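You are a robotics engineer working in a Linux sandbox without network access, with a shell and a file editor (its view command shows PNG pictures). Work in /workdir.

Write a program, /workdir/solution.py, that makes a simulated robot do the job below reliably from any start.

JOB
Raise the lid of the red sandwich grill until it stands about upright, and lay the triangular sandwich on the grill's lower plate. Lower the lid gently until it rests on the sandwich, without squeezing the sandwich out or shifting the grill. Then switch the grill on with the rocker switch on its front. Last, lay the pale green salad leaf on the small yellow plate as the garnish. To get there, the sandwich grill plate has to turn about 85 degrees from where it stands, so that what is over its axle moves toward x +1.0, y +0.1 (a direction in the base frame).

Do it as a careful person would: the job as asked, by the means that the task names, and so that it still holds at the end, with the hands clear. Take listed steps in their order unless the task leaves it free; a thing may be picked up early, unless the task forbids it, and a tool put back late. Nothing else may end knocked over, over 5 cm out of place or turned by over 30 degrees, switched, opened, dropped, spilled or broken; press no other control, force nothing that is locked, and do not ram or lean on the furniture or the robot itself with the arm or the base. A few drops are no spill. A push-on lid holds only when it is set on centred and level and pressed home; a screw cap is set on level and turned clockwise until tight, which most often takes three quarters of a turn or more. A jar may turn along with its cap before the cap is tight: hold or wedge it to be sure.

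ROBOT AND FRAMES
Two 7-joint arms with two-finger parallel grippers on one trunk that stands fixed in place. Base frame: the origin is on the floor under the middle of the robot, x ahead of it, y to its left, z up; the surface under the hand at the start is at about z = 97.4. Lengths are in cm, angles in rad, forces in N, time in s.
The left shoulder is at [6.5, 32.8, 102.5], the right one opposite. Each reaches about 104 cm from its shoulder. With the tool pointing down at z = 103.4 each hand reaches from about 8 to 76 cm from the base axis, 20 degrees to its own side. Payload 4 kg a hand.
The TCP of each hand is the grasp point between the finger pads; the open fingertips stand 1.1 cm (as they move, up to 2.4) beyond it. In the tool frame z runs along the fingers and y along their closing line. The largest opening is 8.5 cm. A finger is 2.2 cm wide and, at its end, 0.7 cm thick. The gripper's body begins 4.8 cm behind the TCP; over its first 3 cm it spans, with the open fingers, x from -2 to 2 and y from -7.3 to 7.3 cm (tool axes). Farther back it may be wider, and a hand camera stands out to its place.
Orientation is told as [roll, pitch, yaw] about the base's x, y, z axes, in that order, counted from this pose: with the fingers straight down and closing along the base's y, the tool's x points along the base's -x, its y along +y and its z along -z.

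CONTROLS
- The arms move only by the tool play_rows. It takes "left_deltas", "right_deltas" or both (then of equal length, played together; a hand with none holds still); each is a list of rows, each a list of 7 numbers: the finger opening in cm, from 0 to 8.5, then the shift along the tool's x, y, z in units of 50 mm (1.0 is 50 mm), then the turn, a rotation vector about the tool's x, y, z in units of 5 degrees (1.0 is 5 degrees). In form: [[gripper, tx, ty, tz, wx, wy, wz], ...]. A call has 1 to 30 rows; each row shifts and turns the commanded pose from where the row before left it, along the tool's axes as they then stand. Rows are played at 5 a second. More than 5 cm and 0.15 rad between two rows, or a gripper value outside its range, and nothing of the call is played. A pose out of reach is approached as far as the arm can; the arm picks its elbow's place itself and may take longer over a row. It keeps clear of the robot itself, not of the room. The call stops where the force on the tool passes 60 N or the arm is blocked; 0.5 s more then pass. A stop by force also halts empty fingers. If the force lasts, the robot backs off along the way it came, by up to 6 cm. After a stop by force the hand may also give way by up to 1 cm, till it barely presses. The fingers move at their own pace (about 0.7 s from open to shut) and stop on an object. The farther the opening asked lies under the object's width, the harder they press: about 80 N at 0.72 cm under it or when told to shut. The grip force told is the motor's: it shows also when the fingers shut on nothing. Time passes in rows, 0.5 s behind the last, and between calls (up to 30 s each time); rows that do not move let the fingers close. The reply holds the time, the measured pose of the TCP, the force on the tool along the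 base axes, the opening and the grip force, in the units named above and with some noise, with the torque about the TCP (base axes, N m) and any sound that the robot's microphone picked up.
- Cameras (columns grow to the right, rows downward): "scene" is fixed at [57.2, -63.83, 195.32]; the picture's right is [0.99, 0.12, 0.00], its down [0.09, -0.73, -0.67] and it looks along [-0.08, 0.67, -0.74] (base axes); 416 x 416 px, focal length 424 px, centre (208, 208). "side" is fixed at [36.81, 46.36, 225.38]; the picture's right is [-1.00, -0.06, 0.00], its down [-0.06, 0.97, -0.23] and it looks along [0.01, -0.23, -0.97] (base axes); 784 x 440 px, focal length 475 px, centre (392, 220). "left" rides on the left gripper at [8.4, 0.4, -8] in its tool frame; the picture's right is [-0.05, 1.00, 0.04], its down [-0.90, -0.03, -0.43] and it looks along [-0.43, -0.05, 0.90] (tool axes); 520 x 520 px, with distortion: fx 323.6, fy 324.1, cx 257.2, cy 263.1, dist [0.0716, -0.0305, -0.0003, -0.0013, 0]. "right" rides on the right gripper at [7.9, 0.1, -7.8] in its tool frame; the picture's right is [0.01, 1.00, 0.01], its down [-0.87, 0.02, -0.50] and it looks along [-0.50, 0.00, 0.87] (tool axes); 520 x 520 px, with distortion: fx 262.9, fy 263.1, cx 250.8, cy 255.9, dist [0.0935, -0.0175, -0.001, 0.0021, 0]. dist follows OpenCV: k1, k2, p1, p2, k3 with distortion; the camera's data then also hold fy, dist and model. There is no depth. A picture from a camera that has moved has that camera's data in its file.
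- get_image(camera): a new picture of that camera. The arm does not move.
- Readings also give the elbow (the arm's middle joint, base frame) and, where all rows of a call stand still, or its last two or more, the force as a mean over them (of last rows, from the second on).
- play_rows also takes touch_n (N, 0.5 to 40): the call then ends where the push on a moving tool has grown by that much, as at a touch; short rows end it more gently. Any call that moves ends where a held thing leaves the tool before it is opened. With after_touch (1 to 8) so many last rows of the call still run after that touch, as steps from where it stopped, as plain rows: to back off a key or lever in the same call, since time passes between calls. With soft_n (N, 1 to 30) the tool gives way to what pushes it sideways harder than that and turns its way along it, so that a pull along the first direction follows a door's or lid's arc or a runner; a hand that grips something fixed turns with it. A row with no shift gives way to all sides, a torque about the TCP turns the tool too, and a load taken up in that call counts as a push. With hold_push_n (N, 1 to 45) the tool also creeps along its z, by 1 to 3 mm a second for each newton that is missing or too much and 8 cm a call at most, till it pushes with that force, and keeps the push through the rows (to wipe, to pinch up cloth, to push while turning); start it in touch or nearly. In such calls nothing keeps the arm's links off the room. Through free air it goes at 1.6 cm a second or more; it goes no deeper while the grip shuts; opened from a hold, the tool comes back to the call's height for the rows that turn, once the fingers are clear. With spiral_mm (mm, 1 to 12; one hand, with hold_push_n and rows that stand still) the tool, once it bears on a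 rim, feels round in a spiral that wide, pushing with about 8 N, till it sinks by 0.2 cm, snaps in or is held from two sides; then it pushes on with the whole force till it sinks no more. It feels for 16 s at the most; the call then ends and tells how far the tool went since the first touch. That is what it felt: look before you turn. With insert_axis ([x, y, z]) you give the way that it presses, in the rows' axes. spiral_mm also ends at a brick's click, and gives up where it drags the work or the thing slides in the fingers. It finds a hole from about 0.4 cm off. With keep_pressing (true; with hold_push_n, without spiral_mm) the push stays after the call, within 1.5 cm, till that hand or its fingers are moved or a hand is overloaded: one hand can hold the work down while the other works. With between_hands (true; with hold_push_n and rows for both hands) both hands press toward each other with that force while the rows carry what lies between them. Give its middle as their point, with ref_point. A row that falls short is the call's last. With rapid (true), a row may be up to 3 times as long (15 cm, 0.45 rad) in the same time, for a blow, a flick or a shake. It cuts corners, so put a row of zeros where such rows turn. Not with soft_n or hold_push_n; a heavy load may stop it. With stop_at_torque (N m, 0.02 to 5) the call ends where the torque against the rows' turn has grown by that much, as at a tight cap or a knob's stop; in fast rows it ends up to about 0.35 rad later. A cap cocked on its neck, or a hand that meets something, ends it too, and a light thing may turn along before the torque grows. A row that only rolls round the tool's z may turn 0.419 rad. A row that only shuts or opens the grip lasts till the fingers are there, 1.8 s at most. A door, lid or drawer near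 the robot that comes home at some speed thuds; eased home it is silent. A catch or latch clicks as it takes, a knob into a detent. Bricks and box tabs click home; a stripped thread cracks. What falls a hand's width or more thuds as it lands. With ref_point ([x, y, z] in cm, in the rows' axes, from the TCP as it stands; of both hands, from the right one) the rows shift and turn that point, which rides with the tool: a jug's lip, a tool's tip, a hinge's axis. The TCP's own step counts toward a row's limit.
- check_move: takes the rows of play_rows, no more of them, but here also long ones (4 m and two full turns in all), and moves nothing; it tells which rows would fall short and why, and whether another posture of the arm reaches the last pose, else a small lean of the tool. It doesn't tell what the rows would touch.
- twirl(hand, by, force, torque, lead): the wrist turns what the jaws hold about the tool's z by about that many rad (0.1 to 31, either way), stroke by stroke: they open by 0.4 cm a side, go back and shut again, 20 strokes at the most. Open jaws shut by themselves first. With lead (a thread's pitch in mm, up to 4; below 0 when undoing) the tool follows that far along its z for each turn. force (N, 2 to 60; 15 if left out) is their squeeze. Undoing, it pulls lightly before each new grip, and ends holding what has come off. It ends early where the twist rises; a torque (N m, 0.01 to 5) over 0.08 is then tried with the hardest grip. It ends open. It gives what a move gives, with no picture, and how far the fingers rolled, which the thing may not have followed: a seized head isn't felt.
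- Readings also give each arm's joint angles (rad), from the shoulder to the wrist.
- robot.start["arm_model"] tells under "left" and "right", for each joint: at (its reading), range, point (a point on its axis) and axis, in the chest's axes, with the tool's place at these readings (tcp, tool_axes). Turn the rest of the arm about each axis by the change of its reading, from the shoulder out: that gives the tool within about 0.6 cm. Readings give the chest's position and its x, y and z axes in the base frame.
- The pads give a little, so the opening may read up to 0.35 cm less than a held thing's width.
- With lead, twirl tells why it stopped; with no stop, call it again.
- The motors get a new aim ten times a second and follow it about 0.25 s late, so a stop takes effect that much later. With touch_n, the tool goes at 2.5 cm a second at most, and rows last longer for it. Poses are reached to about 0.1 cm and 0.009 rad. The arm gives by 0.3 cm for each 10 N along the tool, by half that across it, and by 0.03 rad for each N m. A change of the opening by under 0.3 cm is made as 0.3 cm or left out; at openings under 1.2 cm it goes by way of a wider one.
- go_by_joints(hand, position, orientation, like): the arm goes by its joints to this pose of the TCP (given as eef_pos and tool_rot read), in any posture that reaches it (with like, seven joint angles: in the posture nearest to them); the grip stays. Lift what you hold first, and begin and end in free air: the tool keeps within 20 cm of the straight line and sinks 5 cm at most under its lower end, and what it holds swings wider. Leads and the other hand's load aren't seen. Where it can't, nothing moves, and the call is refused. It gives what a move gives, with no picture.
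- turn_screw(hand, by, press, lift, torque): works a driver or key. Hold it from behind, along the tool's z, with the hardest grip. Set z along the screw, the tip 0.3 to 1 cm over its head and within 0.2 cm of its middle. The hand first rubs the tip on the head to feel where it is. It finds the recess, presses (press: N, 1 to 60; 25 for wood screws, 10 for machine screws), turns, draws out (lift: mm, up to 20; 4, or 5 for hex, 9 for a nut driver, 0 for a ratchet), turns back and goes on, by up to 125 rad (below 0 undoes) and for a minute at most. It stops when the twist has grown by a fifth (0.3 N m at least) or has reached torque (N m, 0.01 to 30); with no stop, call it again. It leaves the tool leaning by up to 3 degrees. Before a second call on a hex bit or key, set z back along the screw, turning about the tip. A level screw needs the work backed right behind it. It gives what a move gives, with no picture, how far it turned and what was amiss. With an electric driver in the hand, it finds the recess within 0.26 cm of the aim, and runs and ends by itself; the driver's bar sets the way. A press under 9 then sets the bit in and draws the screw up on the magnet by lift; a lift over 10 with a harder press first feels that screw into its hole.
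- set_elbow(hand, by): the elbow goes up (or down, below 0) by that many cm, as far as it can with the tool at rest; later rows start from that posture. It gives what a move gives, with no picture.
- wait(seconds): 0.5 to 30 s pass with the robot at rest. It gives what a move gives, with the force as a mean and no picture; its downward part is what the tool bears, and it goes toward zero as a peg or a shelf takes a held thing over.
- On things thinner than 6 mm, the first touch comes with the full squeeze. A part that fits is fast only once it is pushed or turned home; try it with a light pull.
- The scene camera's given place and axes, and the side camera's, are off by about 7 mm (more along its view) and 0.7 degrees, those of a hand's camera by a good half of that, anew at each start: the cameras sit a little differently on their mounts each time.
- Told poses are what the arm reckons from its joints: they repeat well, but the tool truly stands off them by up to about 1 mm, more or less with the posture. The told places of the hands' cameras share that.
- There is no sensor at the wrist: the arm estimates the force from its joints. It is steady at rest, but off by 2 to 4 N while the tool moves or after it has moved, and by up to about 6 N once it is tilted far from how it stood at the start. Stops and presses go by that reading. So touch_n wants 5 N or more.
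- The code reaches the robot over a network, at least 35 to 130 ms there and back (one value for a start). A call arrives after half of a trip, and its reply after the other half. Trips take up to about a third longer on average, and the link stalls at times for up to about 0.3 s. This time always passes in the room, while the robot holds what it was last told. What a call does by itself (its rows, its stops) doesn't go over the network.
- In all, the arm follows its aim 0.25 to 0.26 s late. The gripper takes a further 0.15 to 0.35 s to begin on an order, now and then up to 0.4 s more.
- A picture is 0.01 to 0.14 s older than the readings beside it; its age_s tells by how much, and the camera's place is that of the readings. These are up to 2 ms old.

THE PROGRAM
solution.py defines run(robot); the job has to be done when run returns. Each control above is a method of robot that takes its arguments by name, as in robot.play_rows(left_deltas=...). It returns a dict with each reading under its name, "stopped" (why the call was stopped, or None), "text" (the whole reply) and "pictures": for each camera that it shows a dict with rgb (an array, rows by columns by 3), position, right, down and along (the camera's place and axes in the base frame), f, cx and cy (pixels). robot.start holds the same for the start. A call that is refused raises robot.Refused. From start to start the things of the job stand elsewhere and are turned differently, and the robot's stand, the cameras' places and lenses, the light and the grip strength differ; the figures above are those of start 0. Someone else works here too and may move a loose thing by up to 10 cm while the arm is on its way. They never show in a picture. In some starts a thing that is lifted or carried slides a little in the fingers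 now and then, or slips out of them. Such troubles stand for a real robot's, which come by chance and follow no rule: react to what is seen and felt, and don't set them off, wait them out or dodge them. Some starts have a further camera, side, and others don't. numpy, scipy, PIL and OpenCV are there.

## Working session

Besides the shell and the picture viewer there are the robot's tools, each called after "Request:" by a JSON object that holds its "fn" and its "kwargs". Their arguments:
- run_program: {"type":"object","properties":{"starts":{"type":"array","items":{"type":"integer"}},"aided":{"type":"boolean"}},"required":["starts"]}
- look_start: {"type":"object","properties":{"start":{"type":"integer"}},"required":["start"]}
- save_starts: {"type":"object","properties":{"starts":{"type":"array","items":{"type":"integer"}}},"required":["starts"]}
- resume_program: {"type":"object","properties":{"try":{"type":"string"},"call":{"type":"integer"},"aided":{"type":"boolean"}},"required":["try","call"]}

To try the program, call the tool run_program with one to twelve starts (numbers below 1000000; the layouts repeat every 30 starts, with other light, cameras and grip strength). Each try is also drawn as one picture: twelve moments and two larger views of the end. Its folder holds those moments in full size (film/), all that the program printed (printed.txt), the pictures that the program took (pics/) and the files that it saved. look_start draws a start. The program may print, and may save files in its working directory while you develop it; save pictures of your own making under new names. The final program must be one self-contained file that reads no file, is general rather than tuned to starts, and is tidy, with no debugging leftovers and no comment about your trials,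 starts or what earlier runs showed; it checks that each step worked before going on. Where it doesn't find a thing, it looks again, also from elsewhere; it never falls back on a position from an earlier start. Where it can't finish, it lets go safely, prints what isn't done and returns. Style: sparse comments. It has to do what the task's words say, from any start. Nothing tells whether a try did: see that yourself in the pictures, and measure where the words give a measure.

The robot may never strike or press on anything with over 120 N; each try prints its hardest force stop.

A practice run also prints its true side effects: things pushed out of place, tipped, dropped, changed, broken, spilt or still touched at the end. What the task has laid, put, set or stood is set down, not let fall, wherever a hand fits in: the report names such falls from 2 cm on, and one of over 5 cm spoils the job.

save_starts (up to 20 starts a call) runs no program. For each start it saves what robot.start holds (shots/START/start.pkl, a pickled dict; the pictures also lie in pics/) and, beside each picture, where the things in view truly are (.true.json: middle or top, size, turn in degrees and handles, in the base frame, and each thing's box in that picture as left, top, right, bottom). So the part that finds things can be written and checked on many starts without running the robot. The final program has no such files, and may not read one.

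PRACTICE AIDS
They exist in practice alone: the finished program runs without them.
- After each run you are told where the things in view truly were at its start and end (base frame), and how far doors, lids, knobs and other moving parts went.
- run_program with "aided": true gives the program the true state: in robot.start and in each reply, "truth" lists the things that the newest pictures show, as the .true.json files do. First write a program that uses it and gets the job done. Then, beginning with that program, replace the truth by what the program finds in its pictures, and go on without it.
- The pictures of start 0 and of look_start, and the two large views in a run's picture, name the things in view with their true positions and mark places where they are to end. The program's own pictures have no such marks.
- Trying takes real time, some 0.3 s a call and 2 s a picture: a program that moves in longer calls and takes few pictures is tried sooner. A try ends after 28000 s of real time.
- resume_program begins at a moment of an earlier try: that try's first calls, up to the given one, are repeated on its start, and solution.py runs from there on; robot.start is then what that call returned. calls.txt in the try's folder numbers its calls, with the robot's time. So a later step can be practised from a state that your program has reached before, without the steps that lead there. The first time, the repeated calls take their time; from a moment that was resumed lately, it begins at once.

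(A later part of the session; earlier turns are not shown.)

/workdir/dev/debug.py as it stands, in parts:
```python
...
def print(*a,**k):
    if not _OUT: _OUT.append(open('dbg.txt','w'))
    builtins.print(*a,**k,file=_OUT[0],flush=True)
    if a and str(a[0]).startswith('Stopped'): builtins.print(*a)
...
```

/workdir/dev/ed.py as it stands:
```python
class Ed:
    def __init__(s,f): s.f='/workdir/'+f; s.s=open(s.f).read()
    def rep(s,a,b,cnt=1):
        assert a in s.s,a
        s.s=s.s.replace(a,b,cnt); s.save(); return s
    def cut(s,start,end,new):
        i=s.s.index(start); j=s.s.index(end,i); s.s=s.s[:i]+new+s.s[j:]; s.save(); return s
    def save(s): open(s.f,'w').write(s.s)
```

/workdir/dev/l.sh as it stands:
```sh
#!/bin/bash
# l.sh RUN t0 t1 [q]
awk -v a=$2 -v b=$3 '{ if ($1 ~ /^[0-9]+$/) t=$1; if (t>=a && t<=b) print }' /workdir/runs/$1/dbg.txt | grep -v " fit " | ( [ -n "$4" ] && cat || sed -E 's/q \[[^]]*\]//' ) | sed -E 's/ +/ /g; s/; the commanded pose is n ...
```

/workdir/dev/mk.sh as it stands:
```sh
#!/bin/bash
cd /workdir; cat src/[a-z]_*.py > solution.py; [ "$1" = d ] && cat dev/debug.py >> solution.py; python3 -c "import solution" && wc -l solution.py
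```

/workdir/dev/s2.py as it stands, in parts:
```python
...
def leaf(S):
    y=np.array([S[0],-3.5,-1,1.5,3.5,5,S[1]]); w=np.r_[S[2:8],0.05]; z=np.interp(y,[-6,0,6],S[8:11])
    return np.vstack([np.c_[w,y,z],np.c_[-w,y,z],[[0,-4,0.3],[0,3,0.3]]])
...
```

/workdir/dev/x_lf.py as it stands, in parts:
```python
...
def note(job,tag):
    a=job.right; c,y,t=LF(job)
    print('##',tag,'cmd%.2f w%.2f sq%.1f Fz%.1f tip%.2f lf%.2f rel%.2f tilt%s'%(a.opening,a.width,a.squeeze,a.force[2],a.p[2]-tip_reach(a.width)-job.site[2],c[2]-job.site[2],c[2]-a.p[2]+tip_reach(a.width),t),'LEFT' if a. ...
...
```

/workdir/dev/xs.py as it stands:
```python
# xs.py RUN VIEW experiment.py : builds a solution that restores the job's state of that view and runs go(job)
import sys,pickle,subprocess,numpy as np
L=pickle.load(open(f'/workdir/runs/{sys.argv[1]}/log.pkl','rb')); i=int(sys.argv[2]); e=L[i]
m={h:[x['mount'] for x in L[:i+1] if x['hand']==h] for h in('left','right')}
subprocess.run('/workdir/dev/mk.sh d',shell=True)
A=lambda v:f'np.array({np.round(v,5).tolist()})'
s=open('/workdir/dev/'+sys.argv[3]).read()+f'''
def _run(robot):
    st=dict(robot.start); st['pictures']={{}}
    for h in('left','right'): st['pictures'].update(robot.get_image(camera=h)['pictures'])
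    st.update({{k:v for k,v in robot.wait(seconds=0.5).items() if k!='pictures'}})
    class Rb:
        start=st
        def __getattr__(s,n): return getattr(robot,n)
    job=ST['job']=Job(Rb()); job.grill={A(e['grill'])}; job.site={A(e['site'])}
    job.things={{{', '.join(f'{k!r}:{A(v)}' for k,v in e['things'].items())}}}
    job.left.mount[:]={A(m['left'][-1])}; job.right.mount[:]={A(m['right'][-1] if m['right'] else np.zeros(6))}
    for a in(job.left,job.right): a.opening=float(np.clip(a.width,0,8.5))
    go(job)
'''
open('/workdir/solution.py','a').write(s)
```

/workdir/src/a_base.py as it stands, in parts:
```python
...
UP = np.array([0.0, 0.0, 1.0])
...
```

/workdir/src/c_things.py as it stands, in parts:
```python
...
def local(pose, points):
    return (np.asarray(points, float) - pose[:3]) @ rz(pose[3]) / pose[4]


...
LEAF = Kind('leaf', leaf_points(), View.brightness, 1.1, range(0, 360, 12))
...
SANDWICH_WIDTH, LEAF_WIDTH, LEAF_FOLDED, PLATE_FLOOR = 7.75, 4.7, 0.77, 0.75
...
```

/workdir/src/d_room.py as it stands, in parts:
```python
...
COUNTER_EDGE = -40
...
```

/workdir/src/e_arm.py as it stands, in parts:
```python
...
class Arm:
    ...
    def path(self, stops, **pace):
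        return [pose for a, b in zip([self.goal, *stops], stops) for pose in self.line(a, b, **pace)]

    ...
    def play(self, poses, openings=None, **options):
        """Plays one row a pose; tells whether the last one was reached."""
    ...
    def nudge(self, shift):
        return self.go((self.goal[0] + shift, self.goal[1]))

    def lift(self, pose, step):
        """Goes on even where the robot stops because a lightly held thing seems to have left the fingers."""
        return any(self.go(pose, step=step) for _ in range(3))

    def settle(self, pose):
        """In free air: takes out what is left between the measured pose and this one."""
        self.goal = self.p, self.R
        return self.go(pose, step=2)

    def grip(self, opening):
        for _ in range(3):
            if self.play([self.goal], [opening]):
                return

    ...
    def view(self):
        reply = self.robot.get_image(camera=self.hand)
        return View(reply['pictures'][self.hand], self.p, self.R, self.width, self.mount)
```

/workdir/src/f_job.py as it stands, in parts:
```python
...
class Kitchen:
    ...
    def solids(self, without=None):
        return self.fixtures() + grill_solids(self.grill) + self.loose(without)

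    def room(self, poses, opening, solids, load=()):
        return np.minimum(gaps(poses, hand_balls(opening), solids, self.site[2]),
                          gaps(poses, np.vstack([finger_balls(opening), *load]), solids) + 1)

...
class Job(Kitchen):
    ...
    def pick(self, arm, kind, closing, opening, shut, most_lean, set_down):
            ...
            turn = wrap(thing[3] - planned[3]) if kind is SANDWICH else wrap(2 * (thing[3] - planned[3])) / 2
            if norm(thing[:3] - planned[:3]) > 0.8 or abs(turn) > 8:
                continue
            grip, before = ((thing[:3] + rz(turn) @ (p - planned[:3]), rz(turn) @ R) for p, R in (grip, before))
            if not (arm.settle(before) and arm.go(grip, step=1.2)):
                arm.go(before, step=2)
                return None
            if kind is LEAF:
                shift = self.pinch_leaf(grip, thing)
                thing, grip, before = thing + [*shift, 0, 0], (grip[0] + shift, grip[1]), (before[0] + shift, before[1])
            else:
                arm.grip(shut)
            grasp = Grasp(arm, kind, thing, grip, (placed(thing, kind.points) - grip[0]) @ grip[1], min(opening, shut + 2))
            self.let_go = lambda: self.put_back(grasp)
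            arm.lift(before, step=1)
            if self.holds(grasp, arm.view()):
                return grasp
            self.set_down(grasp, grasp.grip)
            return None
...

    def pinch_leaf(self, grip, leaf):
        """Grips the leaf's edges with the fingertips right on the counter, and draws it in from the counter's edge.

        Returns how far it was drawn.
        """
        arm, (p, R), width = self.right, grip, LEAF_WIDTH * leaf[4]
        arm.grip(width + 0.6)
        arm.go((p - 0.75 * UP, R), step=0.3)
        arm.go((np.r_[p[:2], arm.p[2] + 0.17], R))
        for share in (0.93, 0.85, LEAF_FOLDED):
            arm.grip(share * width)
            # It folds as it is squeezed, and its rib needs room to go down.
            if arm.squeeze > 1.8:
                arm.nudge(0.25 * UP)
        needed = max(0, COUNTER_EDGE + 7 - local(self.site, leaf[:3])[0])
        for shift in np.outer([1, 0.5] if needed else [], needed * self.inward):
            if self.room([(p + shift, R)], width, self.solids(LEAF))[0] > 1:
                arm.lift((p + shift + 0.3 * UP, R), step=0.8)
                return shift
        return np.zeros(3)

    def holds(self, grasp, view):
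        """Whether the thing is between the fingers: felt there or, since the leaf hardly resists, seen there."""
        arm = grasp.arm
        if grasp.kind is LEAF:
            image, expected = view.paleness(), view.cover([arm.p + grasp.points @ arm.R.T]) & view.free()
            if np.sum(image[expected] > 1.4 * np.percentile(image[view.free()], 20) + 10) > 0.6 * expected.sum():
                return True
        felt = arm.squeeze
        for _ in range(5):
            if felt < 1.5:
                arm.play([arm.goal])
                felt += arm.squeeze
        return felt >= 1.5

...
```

```bash
cd /workdir; dev/l.sh 037_start55 280 340; echo; dev/l.sh 037_start84 326 360
```

```text
 280 r travel<pick [ 37.52 19.39 102.81] e [-0.03 -0.02 0.09] w6.72/0.0 F [ 0.3 -1.1 0.9] 
 VIEW 23 pick
* detect leaf [ 38.58 19.21 96.86 246.32 1.01]
 282 r pick [ 37.57 19.58 102.59] e [-0.01 -0.07 -0.13] w6.72/0.1 F [ 0.7 -1.9 -0.4] 
 283 r pick [38.66 19.11 99.65] e [ 0.08 -0.1 -0.07] w6.72/0.1 F [-0.9 -2. 1.4] 
 284 r grip<pinch_leaf<pick<garni [38.65 19.12 99.66] e [ 0.07 -0.09 -0.06] w5.32/0.1 F [-1. -1.9 1. ] 
 285 r pinch_leaf<pick [38.68 19.18 99.25] e [ 0.1 -0.03 0.28] w5.36/0.6 F [-1. -2.5 5.1] 
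 286 r pinch_leaf<pick [38.66 19.18 99.32] e [ 0.08 -0.03 -0.1 ] w5.32/0.0 F [ 0.2 -1.2 0.3] 
 287 r grip<pinch_leaf<pick<garni [38.67 19.23 99.45] e [0.09 0.02 0.03] w4.52/2.9 F [ 1.8 -0.1 2.4] @lf[38.7,19.4,97.6](-113.0,0)
 288 r pinch_leaf<pick [38.64 19.14 99.61] e [ 0.06 -0.07 -0.06] w4.44/0.3 F [ 0.9 -2.1 0.7] @lf[38.6,19.3,97.8](-112.0,1)
 289 r grip<pinch_leaf<pick<garni [38.64 19.16 99.66] e [ 0.06 -0.05 -0.01] w3.88/1.5 F [ 1.6 -1.9 2.1] 
 290 r grip<pinch_leaf<pick<garni [38.62 19.16 99.65] e [ 0.04 -0.05 -0.02] w3.64/0.8 F [ 1. -2. 1.4] 
 291 r lift<pinch_leaf<pick<garni [40.5 19.23 99.98] e [ 0.05 -0.11 -0.04] w3.6/0.5 F [ 0.6 -3.2 1.1] @lf[40.5,19.4,98.1](-113.0,1)
 293 r lift<pick [ 39.51 19.75 102.79] e [ 0.06 -0.02 0.07] w3.6/0.5 F [ 0.1 -3.2 1.4] @lf[39.5,20.0,100.9](-113.0,2)
 VIEW 24 pick
* holds True
 296 r travel<carry<serve SHORT [ 47.68 -9.33 103.2 ] e [0. 0. 0.] w3.6/0.2 F [-0.3 -1.2 -0.1] LEFT @lf[46.5,-1.2,97.6](-126.0,0)
 297 r carry<serve [ 47.66 -9.38 105.19] e [-0.02 -0.05 -0.01] w3.6/0.0 F [ 0.5 -2.5 1.1] 
 VIEW 25 carry<serve
* holds True
 299 r travel<carry<serve [ 51.46 -22.64 103.67] e [0.01 0.01 0.01] w3.6/0.1 F [-0.4 -1.4 0. ] 
 VIEW 26 carry<serve
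 300 r holds<carry<serve [ 51.46 -22.62 103.66] e [ 0.01 0.03 -0. ] w3.6/0.1 F [-0.3 -1.5 -0.2] 
 301 r holds<carry<serve [ 51.46 -22.62 103.67] e [0.01 0.03 0.01] w3.6/0.0 F [-0.3 -1.5 -0.1] 
 302 r holds<carry<serve [ 51.46 -22.62 103.66] e [ 0.01 0.03 -0. ] w3.6/0.1 F [-0.5 -1.5 -0.2] 
 302 r holds<carry<serve [ 51.46 -22.62 103.66] e [ 0.01 0.03 -0. ] w3.6/0.0 F [-0.4 -1.5 -0.1] 
 303 r holds<carry<serve [ 51.46 -22.62 103.66] e [ 0.01 0.03 -0. ] w3.6/0.0 F [-0.2 -1.6 -0.1] 
* holds False
 305 r grip<open_hand<carry<serve [ 51.46 -22.62 103.66] e [ 0.01 0.03 -0. ] w5.68/0.1 F [-0.5 -1.5 0. ] 
 306 r open_hand<carry<serve<garn [ 50.99 -22.01 105.82] e [-0.01 0.03 0.03] w5.68/0.0 F [-0.4 -1. 1. ] 
 306 r grip [ 51. -22.01 105.8 ] e [0. 0.03 0.01] w5.68/0.0 F [-0.7 -0.9 1. ] 
 310 r travel<look<find [ 44.2 -24.29 119.16] e [-0. 0.05 0.01] w5.68/0.0 F [ 0.5 -1.3 0.6] 
 VIEW 27 look<find
* detect plate [ 51.44 -22.64 96.86 0.44 1. ]
 311 r travel<look<find [ 44.23 -24.27 123.05] e [ 0.02 0.04 -0.04] w5.68/0.0 F [ 0.2 -1.7 0.4] 
 VIEW 28 look<find
* detect leaf [ 46.61 -1.29 96.86 233.86 1. ]
 313 r grip<pick [ 44.21 -24.27 123.08] e [-0. 0.04 -0.01] w6.68/0.1 F [ 0.4 -2.2 0.4] 
* plan_grip leaf (array([46.61, -1.29, 99.72]), 'tilt20 head-36 tw144', np.float64(3.9))
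 316 r travel<pick [ 45.69 -0.62 102.77] e [-0.04 0.02 0.05] w6.68/0.0 F [ 0.6 -1.3 1.2] 
 VIEW 29 pick
* detect leaf [ 46.65 -1.26 96.86 234.28 1.01]
 317 r pick [ 45.76 -0.65 102.69] e [ 0. -0.03 -0.03] w6.68/0.0 F [ 1.2 -1.4 0.4] 
 318 r pick [46.65 -1.3 99.69] e [ 0. -0.04 -0.03] w6.68/0.2 F [-0.3 -1.2 0.6] 
 319 r grip<pinch_leaf<pick<garni [46.63 -1.28 99.71] e [-0.02 -0.02 -0.01] w5.4/0.2 F [-0.3 -1.1 0.7] 
 321 r pinch_leaf<pick [46.65 -1.24 99.22] e [0. 0.02 0.25] w5.44/1.2 F [-0.5 -2.1 5.4] 
 322 r pinch_leaf<pick [46.63 -1.22 99.31] e [-0.02 0.04 -0.08] w5.4/0.1 F [-0.2 -0.7 -1.2] 
 323 r grip<pinch_leaf<pick<garni [46.64 -1.21 99.48] e [-0.01 0.05 0.09] w4.52/3.4 F [ 1.6 -1. 1.9] 
 324 r pinch_leaf<pick [46.61 -1.2 99.56] e [-0.04 0.06 -0.08] w4.44/0.8 F [ 0. -0.7 1.2] 
 325 r grip<pinch_leaf<pick<garni [46.61 -1.2 99.58] e [-0.04 0.06 -0.06] w3.96/1.4 F [-0.2 -1.3 -0.6] @lf[46.6,-1.1,97.8](-125.0,0)
 326 r grip<pinch_leaf<pick<garni [46.6 -1.2 99.61] e [-0.05 0.06 -0.03] w3.6/1.0 F [-0.1 -2.4 -0.2] 
 327 r lift<pick [ 45.73 -0.62 102.73] e [-0.03 0. 0.01] w3.6/0.9 F [ 0.7 -2.8 0.2] @lf[45.7,-0.5,100.9](-126.0,1)
 VIEW 30 pick
* holds True
 330 r travel<carry<serve [ 51.45 -22.72 103.61] e [ 0.01 -0.08 -0.05] w3.6/0.4 F [ 0.1 -2.6 -0.2] @lf[51.4,-22.7,101.8](-141.0,1)
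 VIEW 31 carry<serve
* holds True
* detect plate [ 51.49 -22.45 96.86 -0.26 1.02]
 333 r set_down<serve [ 51.41 -22.7 100.41] e [-0.03 -0.06 -0.05] w3.6/0.6 F [ 0.1 -1.3 1.8] @lf[51.3,-22.7,98.7](-141.0,1)
 334 r grip<open_hand<set_down<se [ 51.41 -22.69 100.43] e [-0.03 -0.05 -0.03] w5.68/0.0 F [ 0. -1.4 1.8] @lf[51.5,-22.7,98.3](-142.0,2)
 335 r open_hand<set_down<serve<g [ 50.91 -22.01 102.59] e [-0.04 0.03 0. ] w5.68/0.0 F [-0.2 -1.3 -0.2] 
 336 r grip [ 50.93 -22.03 102.58] e [-0.02 0.01 -0.01] w5.68/0.1 F [-0.3 -1.2 -0.3] 
 339 r travel<look<find [ 44.38 -24.2 119.16] e [ 0.13 -0.04 0.01] w5.68/0.0 F [ 0.5 -1.6 -0.2] 
 VIEW 32 look<find
* detect plate [ 51.42 -22.63 96.86 -0.42 1. ]
 340 r travel<look<find [ 44.17 -24.41 119.84] e [ 0.01 -0.03 0. ] w5.68/0.1 F [ 0.9 -0.5 0.9] 
 VIEW 33 look<find
* detect leaf [ 51.65 -22.9 97.61 218.33 0.99]
* garnish None

 327 r pick [41.25 -1.4 97.91] e [ 0.06 -0.09 0.09] w6.88/0.1 F [-1.5 0.6 -0.5] 
 328 r grip<pinch_leaf<pick<garni [41.24 -1.38 97.92] e [ 0.05 -0.07 0.1 ] w5.56/0.1 F [-1.4 0.7 -0.8] 
 329 r pinch_leaf<pick [41.26 -1.33 97.13] e [ 0.07 -0.02 0.06] w5.56/0.1 F [ 0.5 -0.8 0.9] 
 330 r pinch_leaf<pick [41.28 -1.35 97.39] e [ 0.09 -0.04 0.09] w5.56/0.0 F [ 0.2 -1. -0.1] 
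 331 r grip<pinch_leaf<pick<garni [41.3 -1.35 97.43] e [ 0.11 -0.04 0.13] w4.68/0.4 F [ 0.6 -0.5 0.4] 
 333 r grip<pinch_leaf<pick<garni SHORT [41.69 -0.91 97.93] e [0. 0. 0.] w4.28/2.3 F [1.3 1.1 1.1] LEFT @lf[41.6,-0.7,95.9](-149.0,0)
 334 r grip<pinch_leaf<pick<garni [41.75 -0.83 98.07] e [0.06 0.08 0.14] w4.32/2.9 F [1.9 2.9 4.2] @lf[41.8,-0.6,95.9](-147.0,0)
 335 r pinch_leaf<pick [41.56 -1.02 98.11] e [-0.13 -0.11 -0.07] w4.28/1.5 F [-0.4 0.4 0.6] @lf[41.6,-0.7,95.9](-149.0,0)
 336 r grip<pinch_leaf<pick<garni [41.71 -0.89 98.29] e [0.02 0.02 0.11] w4.0/7.2 F [1.7 1.3 4.5] @lf[41.9,-0.6,96.0](-148.0,0)
 337 r pinch_leaf<pick [41.63 -1.03 98.42] e [-0.06 -0.12 -0.01] w3.92/4.5 F [0.3 1.9 2.8] @lf[41.8,-0.8,96.0](-147.0,1)
 338 r lift<pick [ 40.33 0.15 100.75] e [-0.07 -0.08 -0.07] w3.8/0.8 F [-1.7 0.9 -0.8] @lf[40.3,0.3,98.2](-148.0,11)
 VIEW 28 pick
* holds True
 342 r travel<carry<serve [ 34.69 -26.86 101.75] e [-0.08 -0.07 -0.04] w3.8/0.9 F [-1.6 0.8 0.2] @lf[34.6,-26.7,99.2](-148.0,11)
 VIEW 29 carry<serve
* holds True
* detect plate [ 34.72 -26.92 94.96 2.52 1.06]
 345 r set_down<serve [ 34.79 -26.81 98.89] e [ 0.02 -0.02 0.3 ] w4.03/7.8 F [ 0. -0.5 11.3] @lf[34.9,-26.6,96.5](-148.0,0)
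 347 r grip<open_hand<set_down<se [ 34.77 -26.8 98.91] e [ 0. -0.01 0.32] w5.76/0.1 F [ 0.3 0.2 -0.5] 
 348 r open_hand<set_down<serve<g [ 34.07 -25.73 100.64] e [-0.14 -0.05 -0.07] w5.76/0.1 F [-0.5 0.1 -2.1] 
 353 r travel<unwind<freshen<garn [ 37.95 -29.96 122.09] e [-0.05 0.04 0.09] w5.76/0.1 F [ 0.5 -0.1 0.1] 
 JOINTS 360 r ease<unwind<freshen<garnis [ 37.99 -30.02 121.94] e [0. 0. 0.] w5.76/0.1 F [-1. 0.7 0.2] 
```

```bash
cd /workdir; cat dev/x_lf.py; grep -n "" runs/037_start76/calls.txt | sed -n '108,124p' | cut -c1-160; dev/l.sh 037_start76 190 200
```

```text
def LF(job):
    t=ST['truth']['endive leaf']; return np.array(t['centre']),t.get('yaw'),t.get('tilt')
def note(job,tag):
    a=job.right; c,y,t=LF(job)
    print('##',tag,'cmd%.2f w%.2f sq%.1f Fz%.1f tip%.2f lf%.2f rel%.2f tilt%s'%(a.opening,a.width,a.squeeze,a.force[2],a.p[2]-tip_reach(a.width)-job.site[2],c[2]-job.site[2],c[2]-a.p[2]+tip_reach(a.width),t),'LEFT' if a.stopped else '')
def over(job,h,o=6):
    a=job.right; c,y,t=LF(job)
    R=min((rz(y-90+f)@DOWN for f in(0,180)),key=lambda R:a.strain(c,R))
    p=np.r_[c[:2],job.site[2]+2.2+h]
    a.grip(o); a.go((p+3*UP,R),step=2); a.settle((p+3*UP,R)); a.view(); a.go((p,R),step=1.2); return p,R
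def go(job):
    a=job.right; a.view(); print(ST['truth']['endive leaf'])
    p,R=over(job,0.3); a.grip(4.4); a.go((p+8*job.inward,R),step=0.7); a.grip(6); a.nudge(3*UP)
    for h in (0.6,0.2):
        p,R=over(job,h); note(job,'down')
        if h<0.3:
            a.grip(4.8)
            for i in range(6): a.nudge(-0.1*UP); note(job,'feel')
            a.go((p,R))
        for o in np.arange(4.4,1.6,-0.31):
            a.grip(o); note(job,'close')
            for i in range(3):
                if a.squeeze>1.8: a.nudge(0.25*UP); note(job,'  rise')
            if a.squeeze>5: break
        for i in range(3): a.nudge(0.7*UP); note(job,'lift')
        a.view()
        c=LF(job)[0]; a.nudge(-(c[2]-job.site[2]-0.9)*UP); a.grip(6); note(job,'open'); a.nudge(3*UP)
108:108 193.9 s play_rows
109:109 194.0 s get_image
110:110 195.9 s play_rows
111:111 197.6 s play_rows
112:112 197.7 s get_image
113:113 198.8 s play_rows
114:114 200.0 s play_rows
115:115 201.1 s play_rows
116:116 202.3 s play_rows
117:117 203.1 s play_rows
118:118 204.2 s play_rows
119:119 205.0 s play_rows
120:120 206.5 s play_rows
121:121 207.3 s play_rows
122:122 208.1 s play_rows
123:123 209.4 s play_rows
124:124 210.2 s play_rows
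 190 r grip [ 34.64 -12.33 116.92] e [ 0.02 0.02 -0.01] w5.03/0.0 F [ 1.1 0.4 -0.2] 
 192 r travel<look<find [ 29.37 -21.85 119.04] e [-0.07 0.08 0.05] w5.03/0.0 F [ 0.4 -0.1 0.5] 
 VIEW 17 look<find
* detect plate [ 35.64 -20.17 96.97 -1.66 0.97]
 194 r travel<look<find [ 31.75 -3.23 118.85] e [ 0.18 -0.02 -0.19] w5.03/0.0 F [ 1. -2.3 1.3] 
 VIEW 18 look<find
* detect leaf [ 36.87 -0.26 96.97 325.82 0.98]
 196 r grip<pick [ 31.73 -3.22 118.85] e [ 0.16 -0.01 -0.19] w6.62/0.2 F [ 1.4 -0.9 1.2] 
* plan_grip leaf (array([36.87, -0.26, 99.83]), 'tilt20 head56 tw236', np.float64(2.0))
 198 r travel<pick [ 36.22 -1.1 102.85] e [-0.04 0.06 0.02] w6.62/0.0 F [-0.1 0.8 1. ] 
 VIEW 19 pick
* detect leaf [ 36.92 -0.33 96.97 325.76 0.97]
 199 r pick [ 36.45 -1.27 102.84] e [ 0.14 -0.04 0.01] w6.62/0.0 F [ 0.9 -0.6 -0.3] 
 200 r pick [37.03 -0.39 99.88] e [ 0.11 -0.06 0.05] w6.62/0.0 F [ 0.8 -0.7 2.3] 
```

```bash
cd /workdir; sed -n 1,7p dev/x_lf.py | head -6 > dev/x_soft.py; cat >> dev/x_soft.py <<'E'
def go(job):
    a=job.right; a.view(); note(job,'start'); p,R=a.goal
    for soft,steps in ((1,(4.19,3.83,3.47)),(2,(3.47,))):
        for o in steps:
            a.play([a.goal],[o],soft_n=soft); a.goal=a.p,a.R; note(job,'close%s'%soft); print(Rot.from_matrix(R.T@a.R).as_rotvec(degrees=True))
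        h=a.p.copy()
        a.lift((a.p+3*UP,R),1); note(job,'lift'); a.view()
        a.go((h,R),step=0.6); note(job,'down'); a.grip(5.14); note(job,'open'); a.settle((p,R))
E
python3 dev/xs.py 037_start76 19 x_soft.py
```

```text
1403 solution.py
```

Request:
{"fn": "resume_program", "kwargs": {"try": "037_start76", "call": 117, "aided": true}}

```text
start 76: the program ran to its end; ended at 222 s after 18 calls; force stops 0; side effects: leaf is still touched; picture: runs/038_start76/film.png
truly, at the start (base frame, cm): sandwich grill plate middle [62.0, 9.1, 106.8], turned to -0.0 degrees (shut 0.0, open 100.0); sandwich middle [38.3, 38.2, 99.3], turned 176.0 degrees; sandwich grill switch middle [50.5, -3.2, 99.9], turned to -7.0 degrees (shut -7.0, open 7.0); endive leaf middle [36.7, -0.5, 97.6], turned -34.0 degrees; used plate middle [35.6, -20.3, 98.0], turned 2.0 degrees; toaster oven temperature dial middle [49.7, 42.4, 117.4], turned to 0.0 degrees (shut 0.0, open 270.0); toaster oven timer dial middle [49.7, 42.4, 106.9], turned to 0.0 degrees (shut 0.0, open 270.0); rice cooker heat dial middle [52.4, -31.8, 102.5], turned to 210.0 degrees (shut 210.0, open 0.0); rice cup middle [35.1, -49.5, 101.5], turned -74.0 degrees; rice cooker lid middle [66.2, -31.1, 119.8], turned -87.0 degrees; rice cooker middle [66.2, -31.1, 107.0], turned -87.0 degrees; popping corn cup middle [48.1, -60.8, 101.5], turned -68.0 degrees; bread roll middle [34.5, 62.9, 99.4]; can cupboard drawer middle [45.6, 25.9, 81.6], slid to 0.0 (shut 0.0, open 43.3); toaster oven door middle [50.0, 65.8, 112.2], turned to -0.0 degrees (shut 0.0, open 88.0); sandwich grill middle [64.5, 9.3, 100.5], turned -87.0 degrees
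truly, at the end (base frame, cm): sandwich grill plate middle [62.9, 9.2, 110.1], turned to 12.8 degrees (shut 0.0, open 100.0); sandwich middle [61.6, 10.6, 105.2]; sandwich grill switch middle [50.5, -3.1, 99.9], turned to 7.0 degrees (shut -7.0, open 7.0); endive leaf middle [35.5, 1.5, 98.7], turned -19.0 degrees; used plate middle [35.6, -20.3, 98.0], turned 2.0 degrees; toaster oven temperature dial middle [49.7, 42.4, 117.4], turned to 0.0 degrees (shut 0.0, open 270.0); toaster oven timer dial middle [49.7, 42.4, 106.9], turned to 0.0 degrees (shut 0.0, open 270.0); toaster oven door middle [50.0, 65.8, 112.2], turned to -0.0 degrees (shut 0.0, open 88.0); bread roll middle [34.5, 62.8, 99.8], turned -110.0 degrees; sandwich grill middle [64.5, 9.3, 100.5], turned -87.0 degrees; can cupboard drawer middle [45.6, 25.9, 81.6], slid to 0.0 (shut 0.0, open 43.3); rice cooker heat dial middle [52.4, -31.8, 102.5], turned to 210.0 degrees (shut 210.0, open 0.0); rice cooker middle [66.2, -31.1, 107.0], turned -87.0 degrees; bagel middle [33.4, 85.4, 98.9], turned -57.0 degrees
truly, parts that move: sandwich grill plate turns from 0 (shut) to 100 (open) degrees: -0 at the start, -0 to 100 on the way, 12.8 at the end; sandwich grill switch turns from -7 (shut) to 7 (open) degrees: -7 at the start, -7 to 7 on the way, 7 at the end; toaster oven temperature dial turns from 0 (shut) to 270 (open) degrees: 0 at the start, 0 to 0 on the way, 0 at the end; toaster oven timer dial turns from 0 (shut) to 270 (open) degrees: 0 at the start, 0 to 0 on the way, 0 at the end; rice cooker heat dial turns from 210 (shut) to 0 (open) degrees: 210 at the start, 210 to 210 on the way, 210 at the end; can cupboard drawer slides from 0 (shut) to 433 (open) mm: 0 at the start, 0 to 0 on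 the way, 0 at the end; toaster oven door turns from 0 (shut) to 88 (open) degrees: -0 at the start, -0 to -0 on the way, -0 at the end
```

```bash
cd /workdir; dev/l.sh 038_start76 0 999
```

```text
 VIEW 0 _run<_run_code<_run_module
## start cmd5.14 w5.14 sq0.1 Fz0.1 tip0.55 lf0.63 rel0.08 tilt0 
 206 r _run<_run_code<_run_module [36.86 -0.16 99.87] e [-0.19 0.21 0.36] w4.29/7.5 F [-1.7 1. 7. ] @lf[36.8,-0.1,97.8](-29.0,0)
## close1 cmd4.19 w4.29 sq7.5 Fz7.0 tip0.77 lf0.83 rel0.06 tilt0 
[ 0.04 0.29 -0.27]
 207 r _run<_run_code<_run_module [ 36.44 -0.01 100.3 ] e [-0.42 0.15 0.43] w3.66/3.1 F [-1.2 0.1 5.4] @lf[36.3,0.1,98.0](-28.0,0)
## close1 cmd3.83 w3.66 sq3.1 Fz5.4 tip1.12 lf1.03 rel-0.09 tilt0 
[ 0.79 0.69 -0.59]
 208 r _run<_run_code<_run_module [ 36.32 -0.11 100.55] e [-0.12 -0.1 0.25] w3.4/3.0 F [0.2 1. 3.8] 
## close1 cmd3.47 w3.40 sq3.0 Fz3.8 tip1.34 lf1.13 rel-0.22 tilt1 
[ 0.43 0.69 -0.54]
 209 r lift<_run<_run_code<_run_m [ 36.29 -0.17 103.41] e [-0.03 -0.06 -0.14] w3.4/1.2 F [-0.1 -1.5 0.4] @lf[36.2,-0.1,100.8](-28.0,6)
## lift cmd3.47 w3.40 sq1.2 Fz0.4 tip4.20 lf3.83 rel-0.38 tilt6 
 VIEW 1 _run<_run_code<_run_module
 211 r _run<_run_code<_run_module [ 36.26 -0.05 100.53] e [-0.06 0.06 -0.02] w3.4/3.2 F [-0.1 0.2 4.9] @lf[36.1,0.1,98.0](-28.0,0)
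## down cmd3.47 w3.40 sq3.2 Fz4.9 tip1.32 lf1.03 rel-0.30 tilt0 
 213 r grip<_run<_run_code<_run_m [ 36.22 -0.04 100.55] e [-0.1 0.07 0. ] w5.22/0.0 F [ 1.4 -0.9 0.8] @lf[36.1,0.1,97.6](-30.0,0)
## open cmd5.14 w5.22 sq0.0 Fz0.8 tip1.60 lf0.63 rel-0.97 tilt0 
 214 r _run<_run_code<_run_module [37.16 -0.36 99.41] e [ 0.11 0.01 -0.1 ] w5.25/4.4 F [ 0.3 -0.1 0.9] @lf[37.4,0.5,97.7](-13.0,0)
 216 r _run<_run_code<_run_module SHORT [37.1 -0.54 99.86] e [0. 0. 0.] w3.51/0.6 F [ 0. -0.1 2.9] LEFT @lf[36.7,1.2,98.7](-21.0,52)
## close2 cmd3.47 w3.51 sq0.6 Fz2.9 tip0.66 lf1.73 rel1.06 tilt52 LEFT
[0.19 0. 0.11]
 217 r lift<_run<_run_code<_run_m [ 37.11 -0.51 102.79] e [ 0.01 0.03 -0.07] w3.51/0.0 F [ 0.3 -0.5 0.5] @lf[37.1,0.9,97.6](-17.0,0)
## lift cmd3.47 w3.51 sq0.0 Fz0.5 tip3.59 lf0.63 rel-2.97 tilt0 
 VIEW 2 _run<_run_code<_run_module
 219 r _run<_run_code<_run_module [37.13 -0.45 99.97] e [0.03 0.09 0.11] w3.51/0.8 F [0.6 0.4 7. ] @lf[36.2,1.2,98.2](-15.0,25)
## down cmd3.47 w3.51 sq0.8 Fz7.0 tip0.77 lf1.23 rel0.45 tilt25 
 221 r grip<_run<_run_code<_run_m [37.11 -0.45 99.99] e [0.01 0.09 0.13] w5.22/0.1 F [ 1.1 -1.1 2.1] @lf[35.9,1.3,98.1](-17.0,22)
## open cmd5.14 w5.22 sq0.1 Fz2.1 tip1.04 lf1.13 rel0.09 tilt22 
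 222 r _run<_run_code<_run_module [37.05 -0.37 99.67] e [0. 0. 0.16] w5.25/1.6 F [-0.1 0.3 7.4] @lf[35.5,1.5,98.7](-19.0,51)
```

```bash
cd /workdir; sed -n 1,6p dev/x_lf.py > dev/x_soft.py; cat >> dev/x_soft.py <<'E'
def go(job):
    a=job.right; a.view(); note(job,'start'); p,R=a.goal
    for o in (4.19,3.83,3.47):
        a.play([a.goal]*3,[o]*3,soft_n=1); a.goal=a.p,R; note(job,'close')
    for i in range(6):
        a.nudge(-0.25*UP); note(job,'press')
        if a.squeeze>18: break
    a.grip(6); a.nudge(4*UP); a.view()
E
python3 dev/xs.py 037_start76 19 x_soft.py
```

```text
1403 solution.py
```

Request:
{"fn": "resume_program", "kwargs": {"try": "037_start76", "call": 117, "aided": true}}

```text
start 76: the program ran to its end; ended at 218 s after 16 calls; force stops 0; side effects: none; picture: runs/039_start76/film.png
truly, at the start (base frame, cm): sandwich grill plate middle [62.0, 9.1, 106.8], turned to -0.0 degrees (shut 0.0, open 100.0); sandwich middle [38.3, 38.2, 99.3], turned 176.0 degrees; sandwich grill switch middle [50.5, -3.2, 99.9], turned to -7.0 degrees (shut -7.0, open 7.0); endive leaf middle [36.7, -0.5, 97.6], turned -34.0 degrees; used plate middle [35.6, -20.3, 98.0], turned 2.0 degrees; toaster oven temperature dial middle [49.7, 42.4, 117.4], turned to 0.0 degrees (shut 0.0, open 270.0); toaster oven timer dial middle [49.7, 42.4, 106.9], turned to 0.0 degrees (shut 0.0, open 270.0); rice cooker heat dial middle [52.4, -31.8, 102.5], turned to 210.0 degrees (shut 210.0, open 0.0); rice cup middle [35.1, -49.5, 101.5], turned -74.0 degrees; rice cooker lid middle [66.2, -31.1, 119.8], turned -87.0 degrees; rice cooker middle [66.2, -31.1, 107.0], turned -87.0 degrees; popping corn cup middle [48.1, -60.8, 101.5], turned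 -68.0 degrees; bread roll middle [34.5, 62.9, 99.4]; can cupboard drawer middle [45.6, 25.9, 81.6], slid to 0.0 (shut 0.0, open 43.3); toaster oven door middle [50.0, 65.8, 112.2], turned to -0.0 degrees (shut 0.0, open 88.0); sandwich grill middle [64.5, 9.3, 100.5], turned -87.0 degrees
truly, at the end (base frame, cm): sandwich grill plate middle [62.9, 9.2, 110.1], turned to 12.8 degrees (shut 0.0, open 100.0); sandwich middle [61.6, 10.6, 105.2]; sandwich grill switch middle [50.5, -3.1, 99.9], turned to 7.0 degrees (shut -7.0, open 7.0); endive leaf middle [35.5, 1.0, 97.6], turned -21.0 degrees; used plate middle [35.6, -20.3, 98.0], turned 2.0 degrees; toaster oven temperature dial middle [49.7, 42.4, 117.4], turned to 0.0 degrees (shut 0.0, open 270.0); toaster oven timer dial middle [49.7, 42.4, 106.9], turned to 0.0 degrees (shut 0.0, open 270.0); toaster oven door middle [50.0, 65.8, 112.2], turned to -0.0 degrees (shut 0.0, open 88.0); bread roll middle [34.5, 62.8, 99.8], turned -110.0 degrees; sandwich grill middle [64.5, 9.3, 100.5], turned -87.0 degrees; can cupboard drawer middle [45.6, 25.9, 81.6], slid to 0.0 (shut 0.0, open 43.3); rice cooker heat dial middle [52.4, -31.8, 102.5], turned to 210.0 degrees (shut 210.0, open 0.0); bagel middle [33.4, 85.4, 98.9], turned -57.0 degrees; rice cooker middle [66.2, -31.1, 107.0], turned -87.0 degrees
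truly, parts that move: sandwich grill plate turns from 0 (shut) to 100 (open) degrees: -0 at the start, -0 to 12.8 on the way, 12.8 at the end; sandwich grill switch turns from -7 (shut) to 7 (open) degrees: -7 at the start, -7 to 7 on the way, 7 at the end; toaster oven temperature dial turns from 0 (shut) to 270 (open) degrees: 0 at the start, 0 to 0 on the way, 0 at the end; toaster oven timer dial turns from 0 (shut) to 270 (open) degrees: 0 at the start, 0 to 0 on the way, 0 at the end; rice cooker heat dial turns from 210 (shut) to 0 (open) degrees: 210 at the start, 210 to 210 on the way, 210 at the end; can cupboard drawer slides from 0 (shut) to 433 (open) mm: 0 at the start, 0 to 0 on the way, 0 at the end; toaster oven door turns from 0 (shut) to 88 (open) degrees: -0 at the start, -0 to -0 on the way, -0 at the end
```

```bash
cd /workdir; dev/l.sh 039_start76 0 999 | grep "##"
```

```text
## start cmd5.14 w5.14 sq0.1 Fz0.1 tip0.55 lf0.63 rel0.08 tilt0 
## close cmd4.19 w4.22 sq3.6 Fz4.1 tip0.88 lf0.83 rel-0.05 tilt0 
## close cmd3.83 w3.63 sq1.5 Fz5.4 tip1.27 lf1.03 rel-0.24 tilt0 
## close cmd3.47 w3.40 sq3.2 Fz2.3 tip1.52 lf1.13 rel-0.40 tilt0 
## press cmd3.47 w3.40 sq5.4 Fz6.9 tip1.51 lf1.13 rel-0.39 tilt0 
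## press cmd3.47 w3.44 sq6.7 Fz11.9 tip1.50 lf1.13 rel-0.37 tilt0 
## press cmd3.47 w3.37 sq2.6 Fz2.8 tip1.55 lf1.13 rel-0.42 tilt1 LEFT
## press cmd3.47 w3.40 sq4.6 Fz5.0 tip1.51 lf1.13 rel-0.39 tilt0 
## press cmd3.47 w3.40 sq5.0 Fz12.9 tip1.53 lf1.13 rel-0.41 tilt0 
## press cmd3.47 w3.44 sq7.7 Fz16.8 tip1.53 lf1.13 rel-0.40 tilt0 
```

```bash
cd /workdir; dev/l.sh 039_start76 0 999 | grep -v "##" | head -6
```

```text
 VIEW 0 _run<_run_code<_run_module
 206 r _run<_run_code<_run_module [36.74 -0.22 99.99] e [-0.31 0.15 0.48] w4.22/3.6 F [-5.3 2.4 4.1] @lf[36.7,-0.2,97.8](-28.0,0)
 208 r _run<_run_code<_run_module [ 36.52 -0.22 100.45] e [-0.22 0. 0.46] w3.63/1.5 F [-1.9 0.4 5.4] @lf[36.2,0.0,98.0](-26.0,0)
 209 r _run<_run_code<_run_module [ 36.45 -0.32 100.73] e [-0.07 -0.1 0.28] w3.4/3.2 F [-0.1 0.9 2.3] 
 210 r _run<_run_code<_run_module [ 36.33 -0.2 100.72] e [-0.12 0.12 0.24] w3.4/5.4 F [-0.8 -0.1 6.9] @lf[35.9,0.1,98.1](-25.0,0)
 211 r _run<_run_code<_run_module [ 36.17 -0.08 100.7 ] e [-0.28 0.24 0.47] w3.44/6.7 F [-4.1 0. 11.9] @lf[35.8,0.3,98.1](-24.0,0)
```

```bash
cd /workdir; python3 - <<'E'
import sys; sys.path.insert(0,'dev')
from ed import Ed
e=Ed('src/f_job.py')
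e.rep('''                shift = self.pinch_leaf(grip, thing)
                thing, grip, before = thing + [*shift, 0, 0], (grip[0] + shift, grip[1]), (before[0] + shift, before[1])
''','''                self.pinch_leaf(thing)
                shift = arm.goal[0] - grip[0]
                thing, grip, before = thing + [*shift[:2], 0, 0, 0], arm.goal, (before[0] + shift, before[1])
''')
e.cut("    def pinch_leaf(","    def holds(",'''    def pinch_leaf(self, leaf):
        """Grips the leaf's edges with the fingertips right on the counter, and draws it in from the counter's edge.

        The leaf folds as it is squeezed and its rib bears on the counter, so the hand gives way.
        """
        arm, (p, R), width = self.right, self.right.goal, LEAF_WIDTH * leaf[4]
        arm.grip(width + 0.6)
        arm.go((p - 0.75 * UP, R), step=0.3)
        arm.go((np.r_[p[:2], arm.p[2] + 0.17], R))
        for share in (0.93, 0.85, LEAF_FOLDED):
            arm.grip(share * width, rows=3, soft_n=1)
            arm.goal = arm.p, arm.R
        needed = max(0, COUNTER_EDGE + 7 - local(self.site, leaf[:3])[0])
        for shift in np.outer([1, 0.5] if needed else [], needed * self.inward):
            if self.room([(arm.p + shift, R)], width, self.solids(LEAF))[0] > 1:
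                arm.lift((arm.p + shift + 0.2 * UP, R), step=0.8)
                break

''')
e=Ed('src/e_arm.py')
e.rep('''    def grip(self, opening):
        for _ in range(3):
            if self.play([self.goal], [opening]):''','''    def grip(self, opening, rows=1, **options):
        for _ in range(3):
            if self.play([self.goal] * rows, [opening] * rows, **options):''')
E
dev/mk.sh d; python3 dev/smoke.py | tail -3; cat dev/sm.py
```

```text
1401 solution.py
Stopped: the leaf did not get onto the plate. Not done: laying the leaf on the plate.
calls 168
import sys,glob,re,numpy as np
sys.path.insert(0,'/workdir/dev'); import common
for d in sorted(glob.glob(f'/workdir/runs/{sys.argv[1]}*')):
    L=open(d+'/dbg.txt').read().split('\n'); s=int(d.split('start')[-1]); o,R,k=common.gframe(s); out=[]
    num=lambda t:np.array(re.findall(r'-?\d+\.?\d*(?:e-?\d+)?',t),float)
    F=[];Q=[];B=[];pf=0
    for l in L:
        l=re.sub(' +',' ',l)
        if 'fit find_grill' in l: v=num(l); g=f"g{(v[:3]-o).round(2)} yaw{v[3]-np.degrees(np.arctan2(R[1,0],R[0,0])):.1f} k{100*(v[6]-k):.1f} m{v[7]}"
        if l.startswith('* find_grill'): out.append(g)
        m=re.search(r'F \[(.*?)\] q \[(.*?)\]',l)
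        if m:
            f=num(m[1]); F.append((np.linalg.norm(f),l.split()[0]+':'+l.split()[2][:10])); Q.append(num(m[2]))
        if '@' in l:
            w=l.split(); who=w[2] if w[0]!='JOINTS' else w[3]
            for x in w:
                if x[0]=='@':
                    exp={'@lid':('swing','let_down','take_bar','leave_bar'),'@sw[':('let_down','pick','carry','set_down','put_back','open_hand'),'@lf[':('draw_out','pick','carry','set_down','put_back','open_hand'),'@rk':('press','switch')}
                    if not (x.startswith('@lf') and (w[0]=='JOINTS' or w[0]=='VIEW' or float(w[0])<45)) and not any(x.startswith(k) and any(e in who for e in v) for k,v in exp.items()): out.append(f'<{w[0]}:{who[:18]}{x}>')
        m=re.search(r' bar(\S+),(\S+)$',l)
        if m and (' l swing<' in l or ' l let_down<' in l): B.append(float(m[2]))
        if l.startswith(('* raise_lid','* lower_lid')) and B: out.append(f'bar{B[0]}[{min(B)},{max(B)}]'); B=[]
        if ' r press<' in l: pf=max(pf,np.linalg.norm(f[:2]))
        if l.startswith('* press'): out.append(f'P{l.split()[-1][0]}{pf:.0f}'); pf=0
        if ('SHORT' in l and 'feel_counter' not in l) or ('heard' in l and 'switch_on' not in l): out.append('\n   !'+' '.join(l.split()[:4])+' '+l.split('] ',4)[-1][:130].replace('; the commanded pose is now the measured one','')+'\n   ')
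        elif 'JOINTS' in l and 'get_ready' not in l: out.append('J')
        elif l.startswith('* choose_hold'): out.append('H'+','.join(str(int(x)) for x in num(l)))
        elif l.startswith(('* plan_grip','* plan_press')) and not out[-1].startswith('pr:'): out.append(l.split()[2][:2].replace('(a','pr')+':'+l.split("'")[1].replace('tilt','t').replace(' head','h').replace(' tw','w'))
        elif l.startswith('* detect') and 'None' in l: out.append('no-'+l.split()[2][:2])
        elif l.startswith('* holds') and 'False' in l: out.append('NOTHELD')
        elif l.startswith('* draw_out'): out.append('DRAW')
        elif l.startswith('* steady'): out.append('BRACE')
        elif l.startswith('* take_bar False'): out.append('NOBAR')
        elif l.startswith('* lamp'): out.append('L'+l.split()[-1][:-2])
        elif l.startswith('* swing') and num(l)[0]>60: out.append('top%.0f'%num(l)[0])
        elif 'grip<pick<load' in l and 'w8.5' not in l: out.append(re.search(r'w[\d.]+/[\d.]+',l)[0])
        elif l.startswith(('Stopped','Traceback')): out.append('\n   '+l)
    F.sort(reverse=True); Q=np.array(Q[4:])
    print(d.split('/')[-1],*out,'\n    F',[f'{a:.0f}@{b}' for a,b in F[:3]],'qmax',abs(Q).max(0),'q6min',Q[:,5].min())
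```

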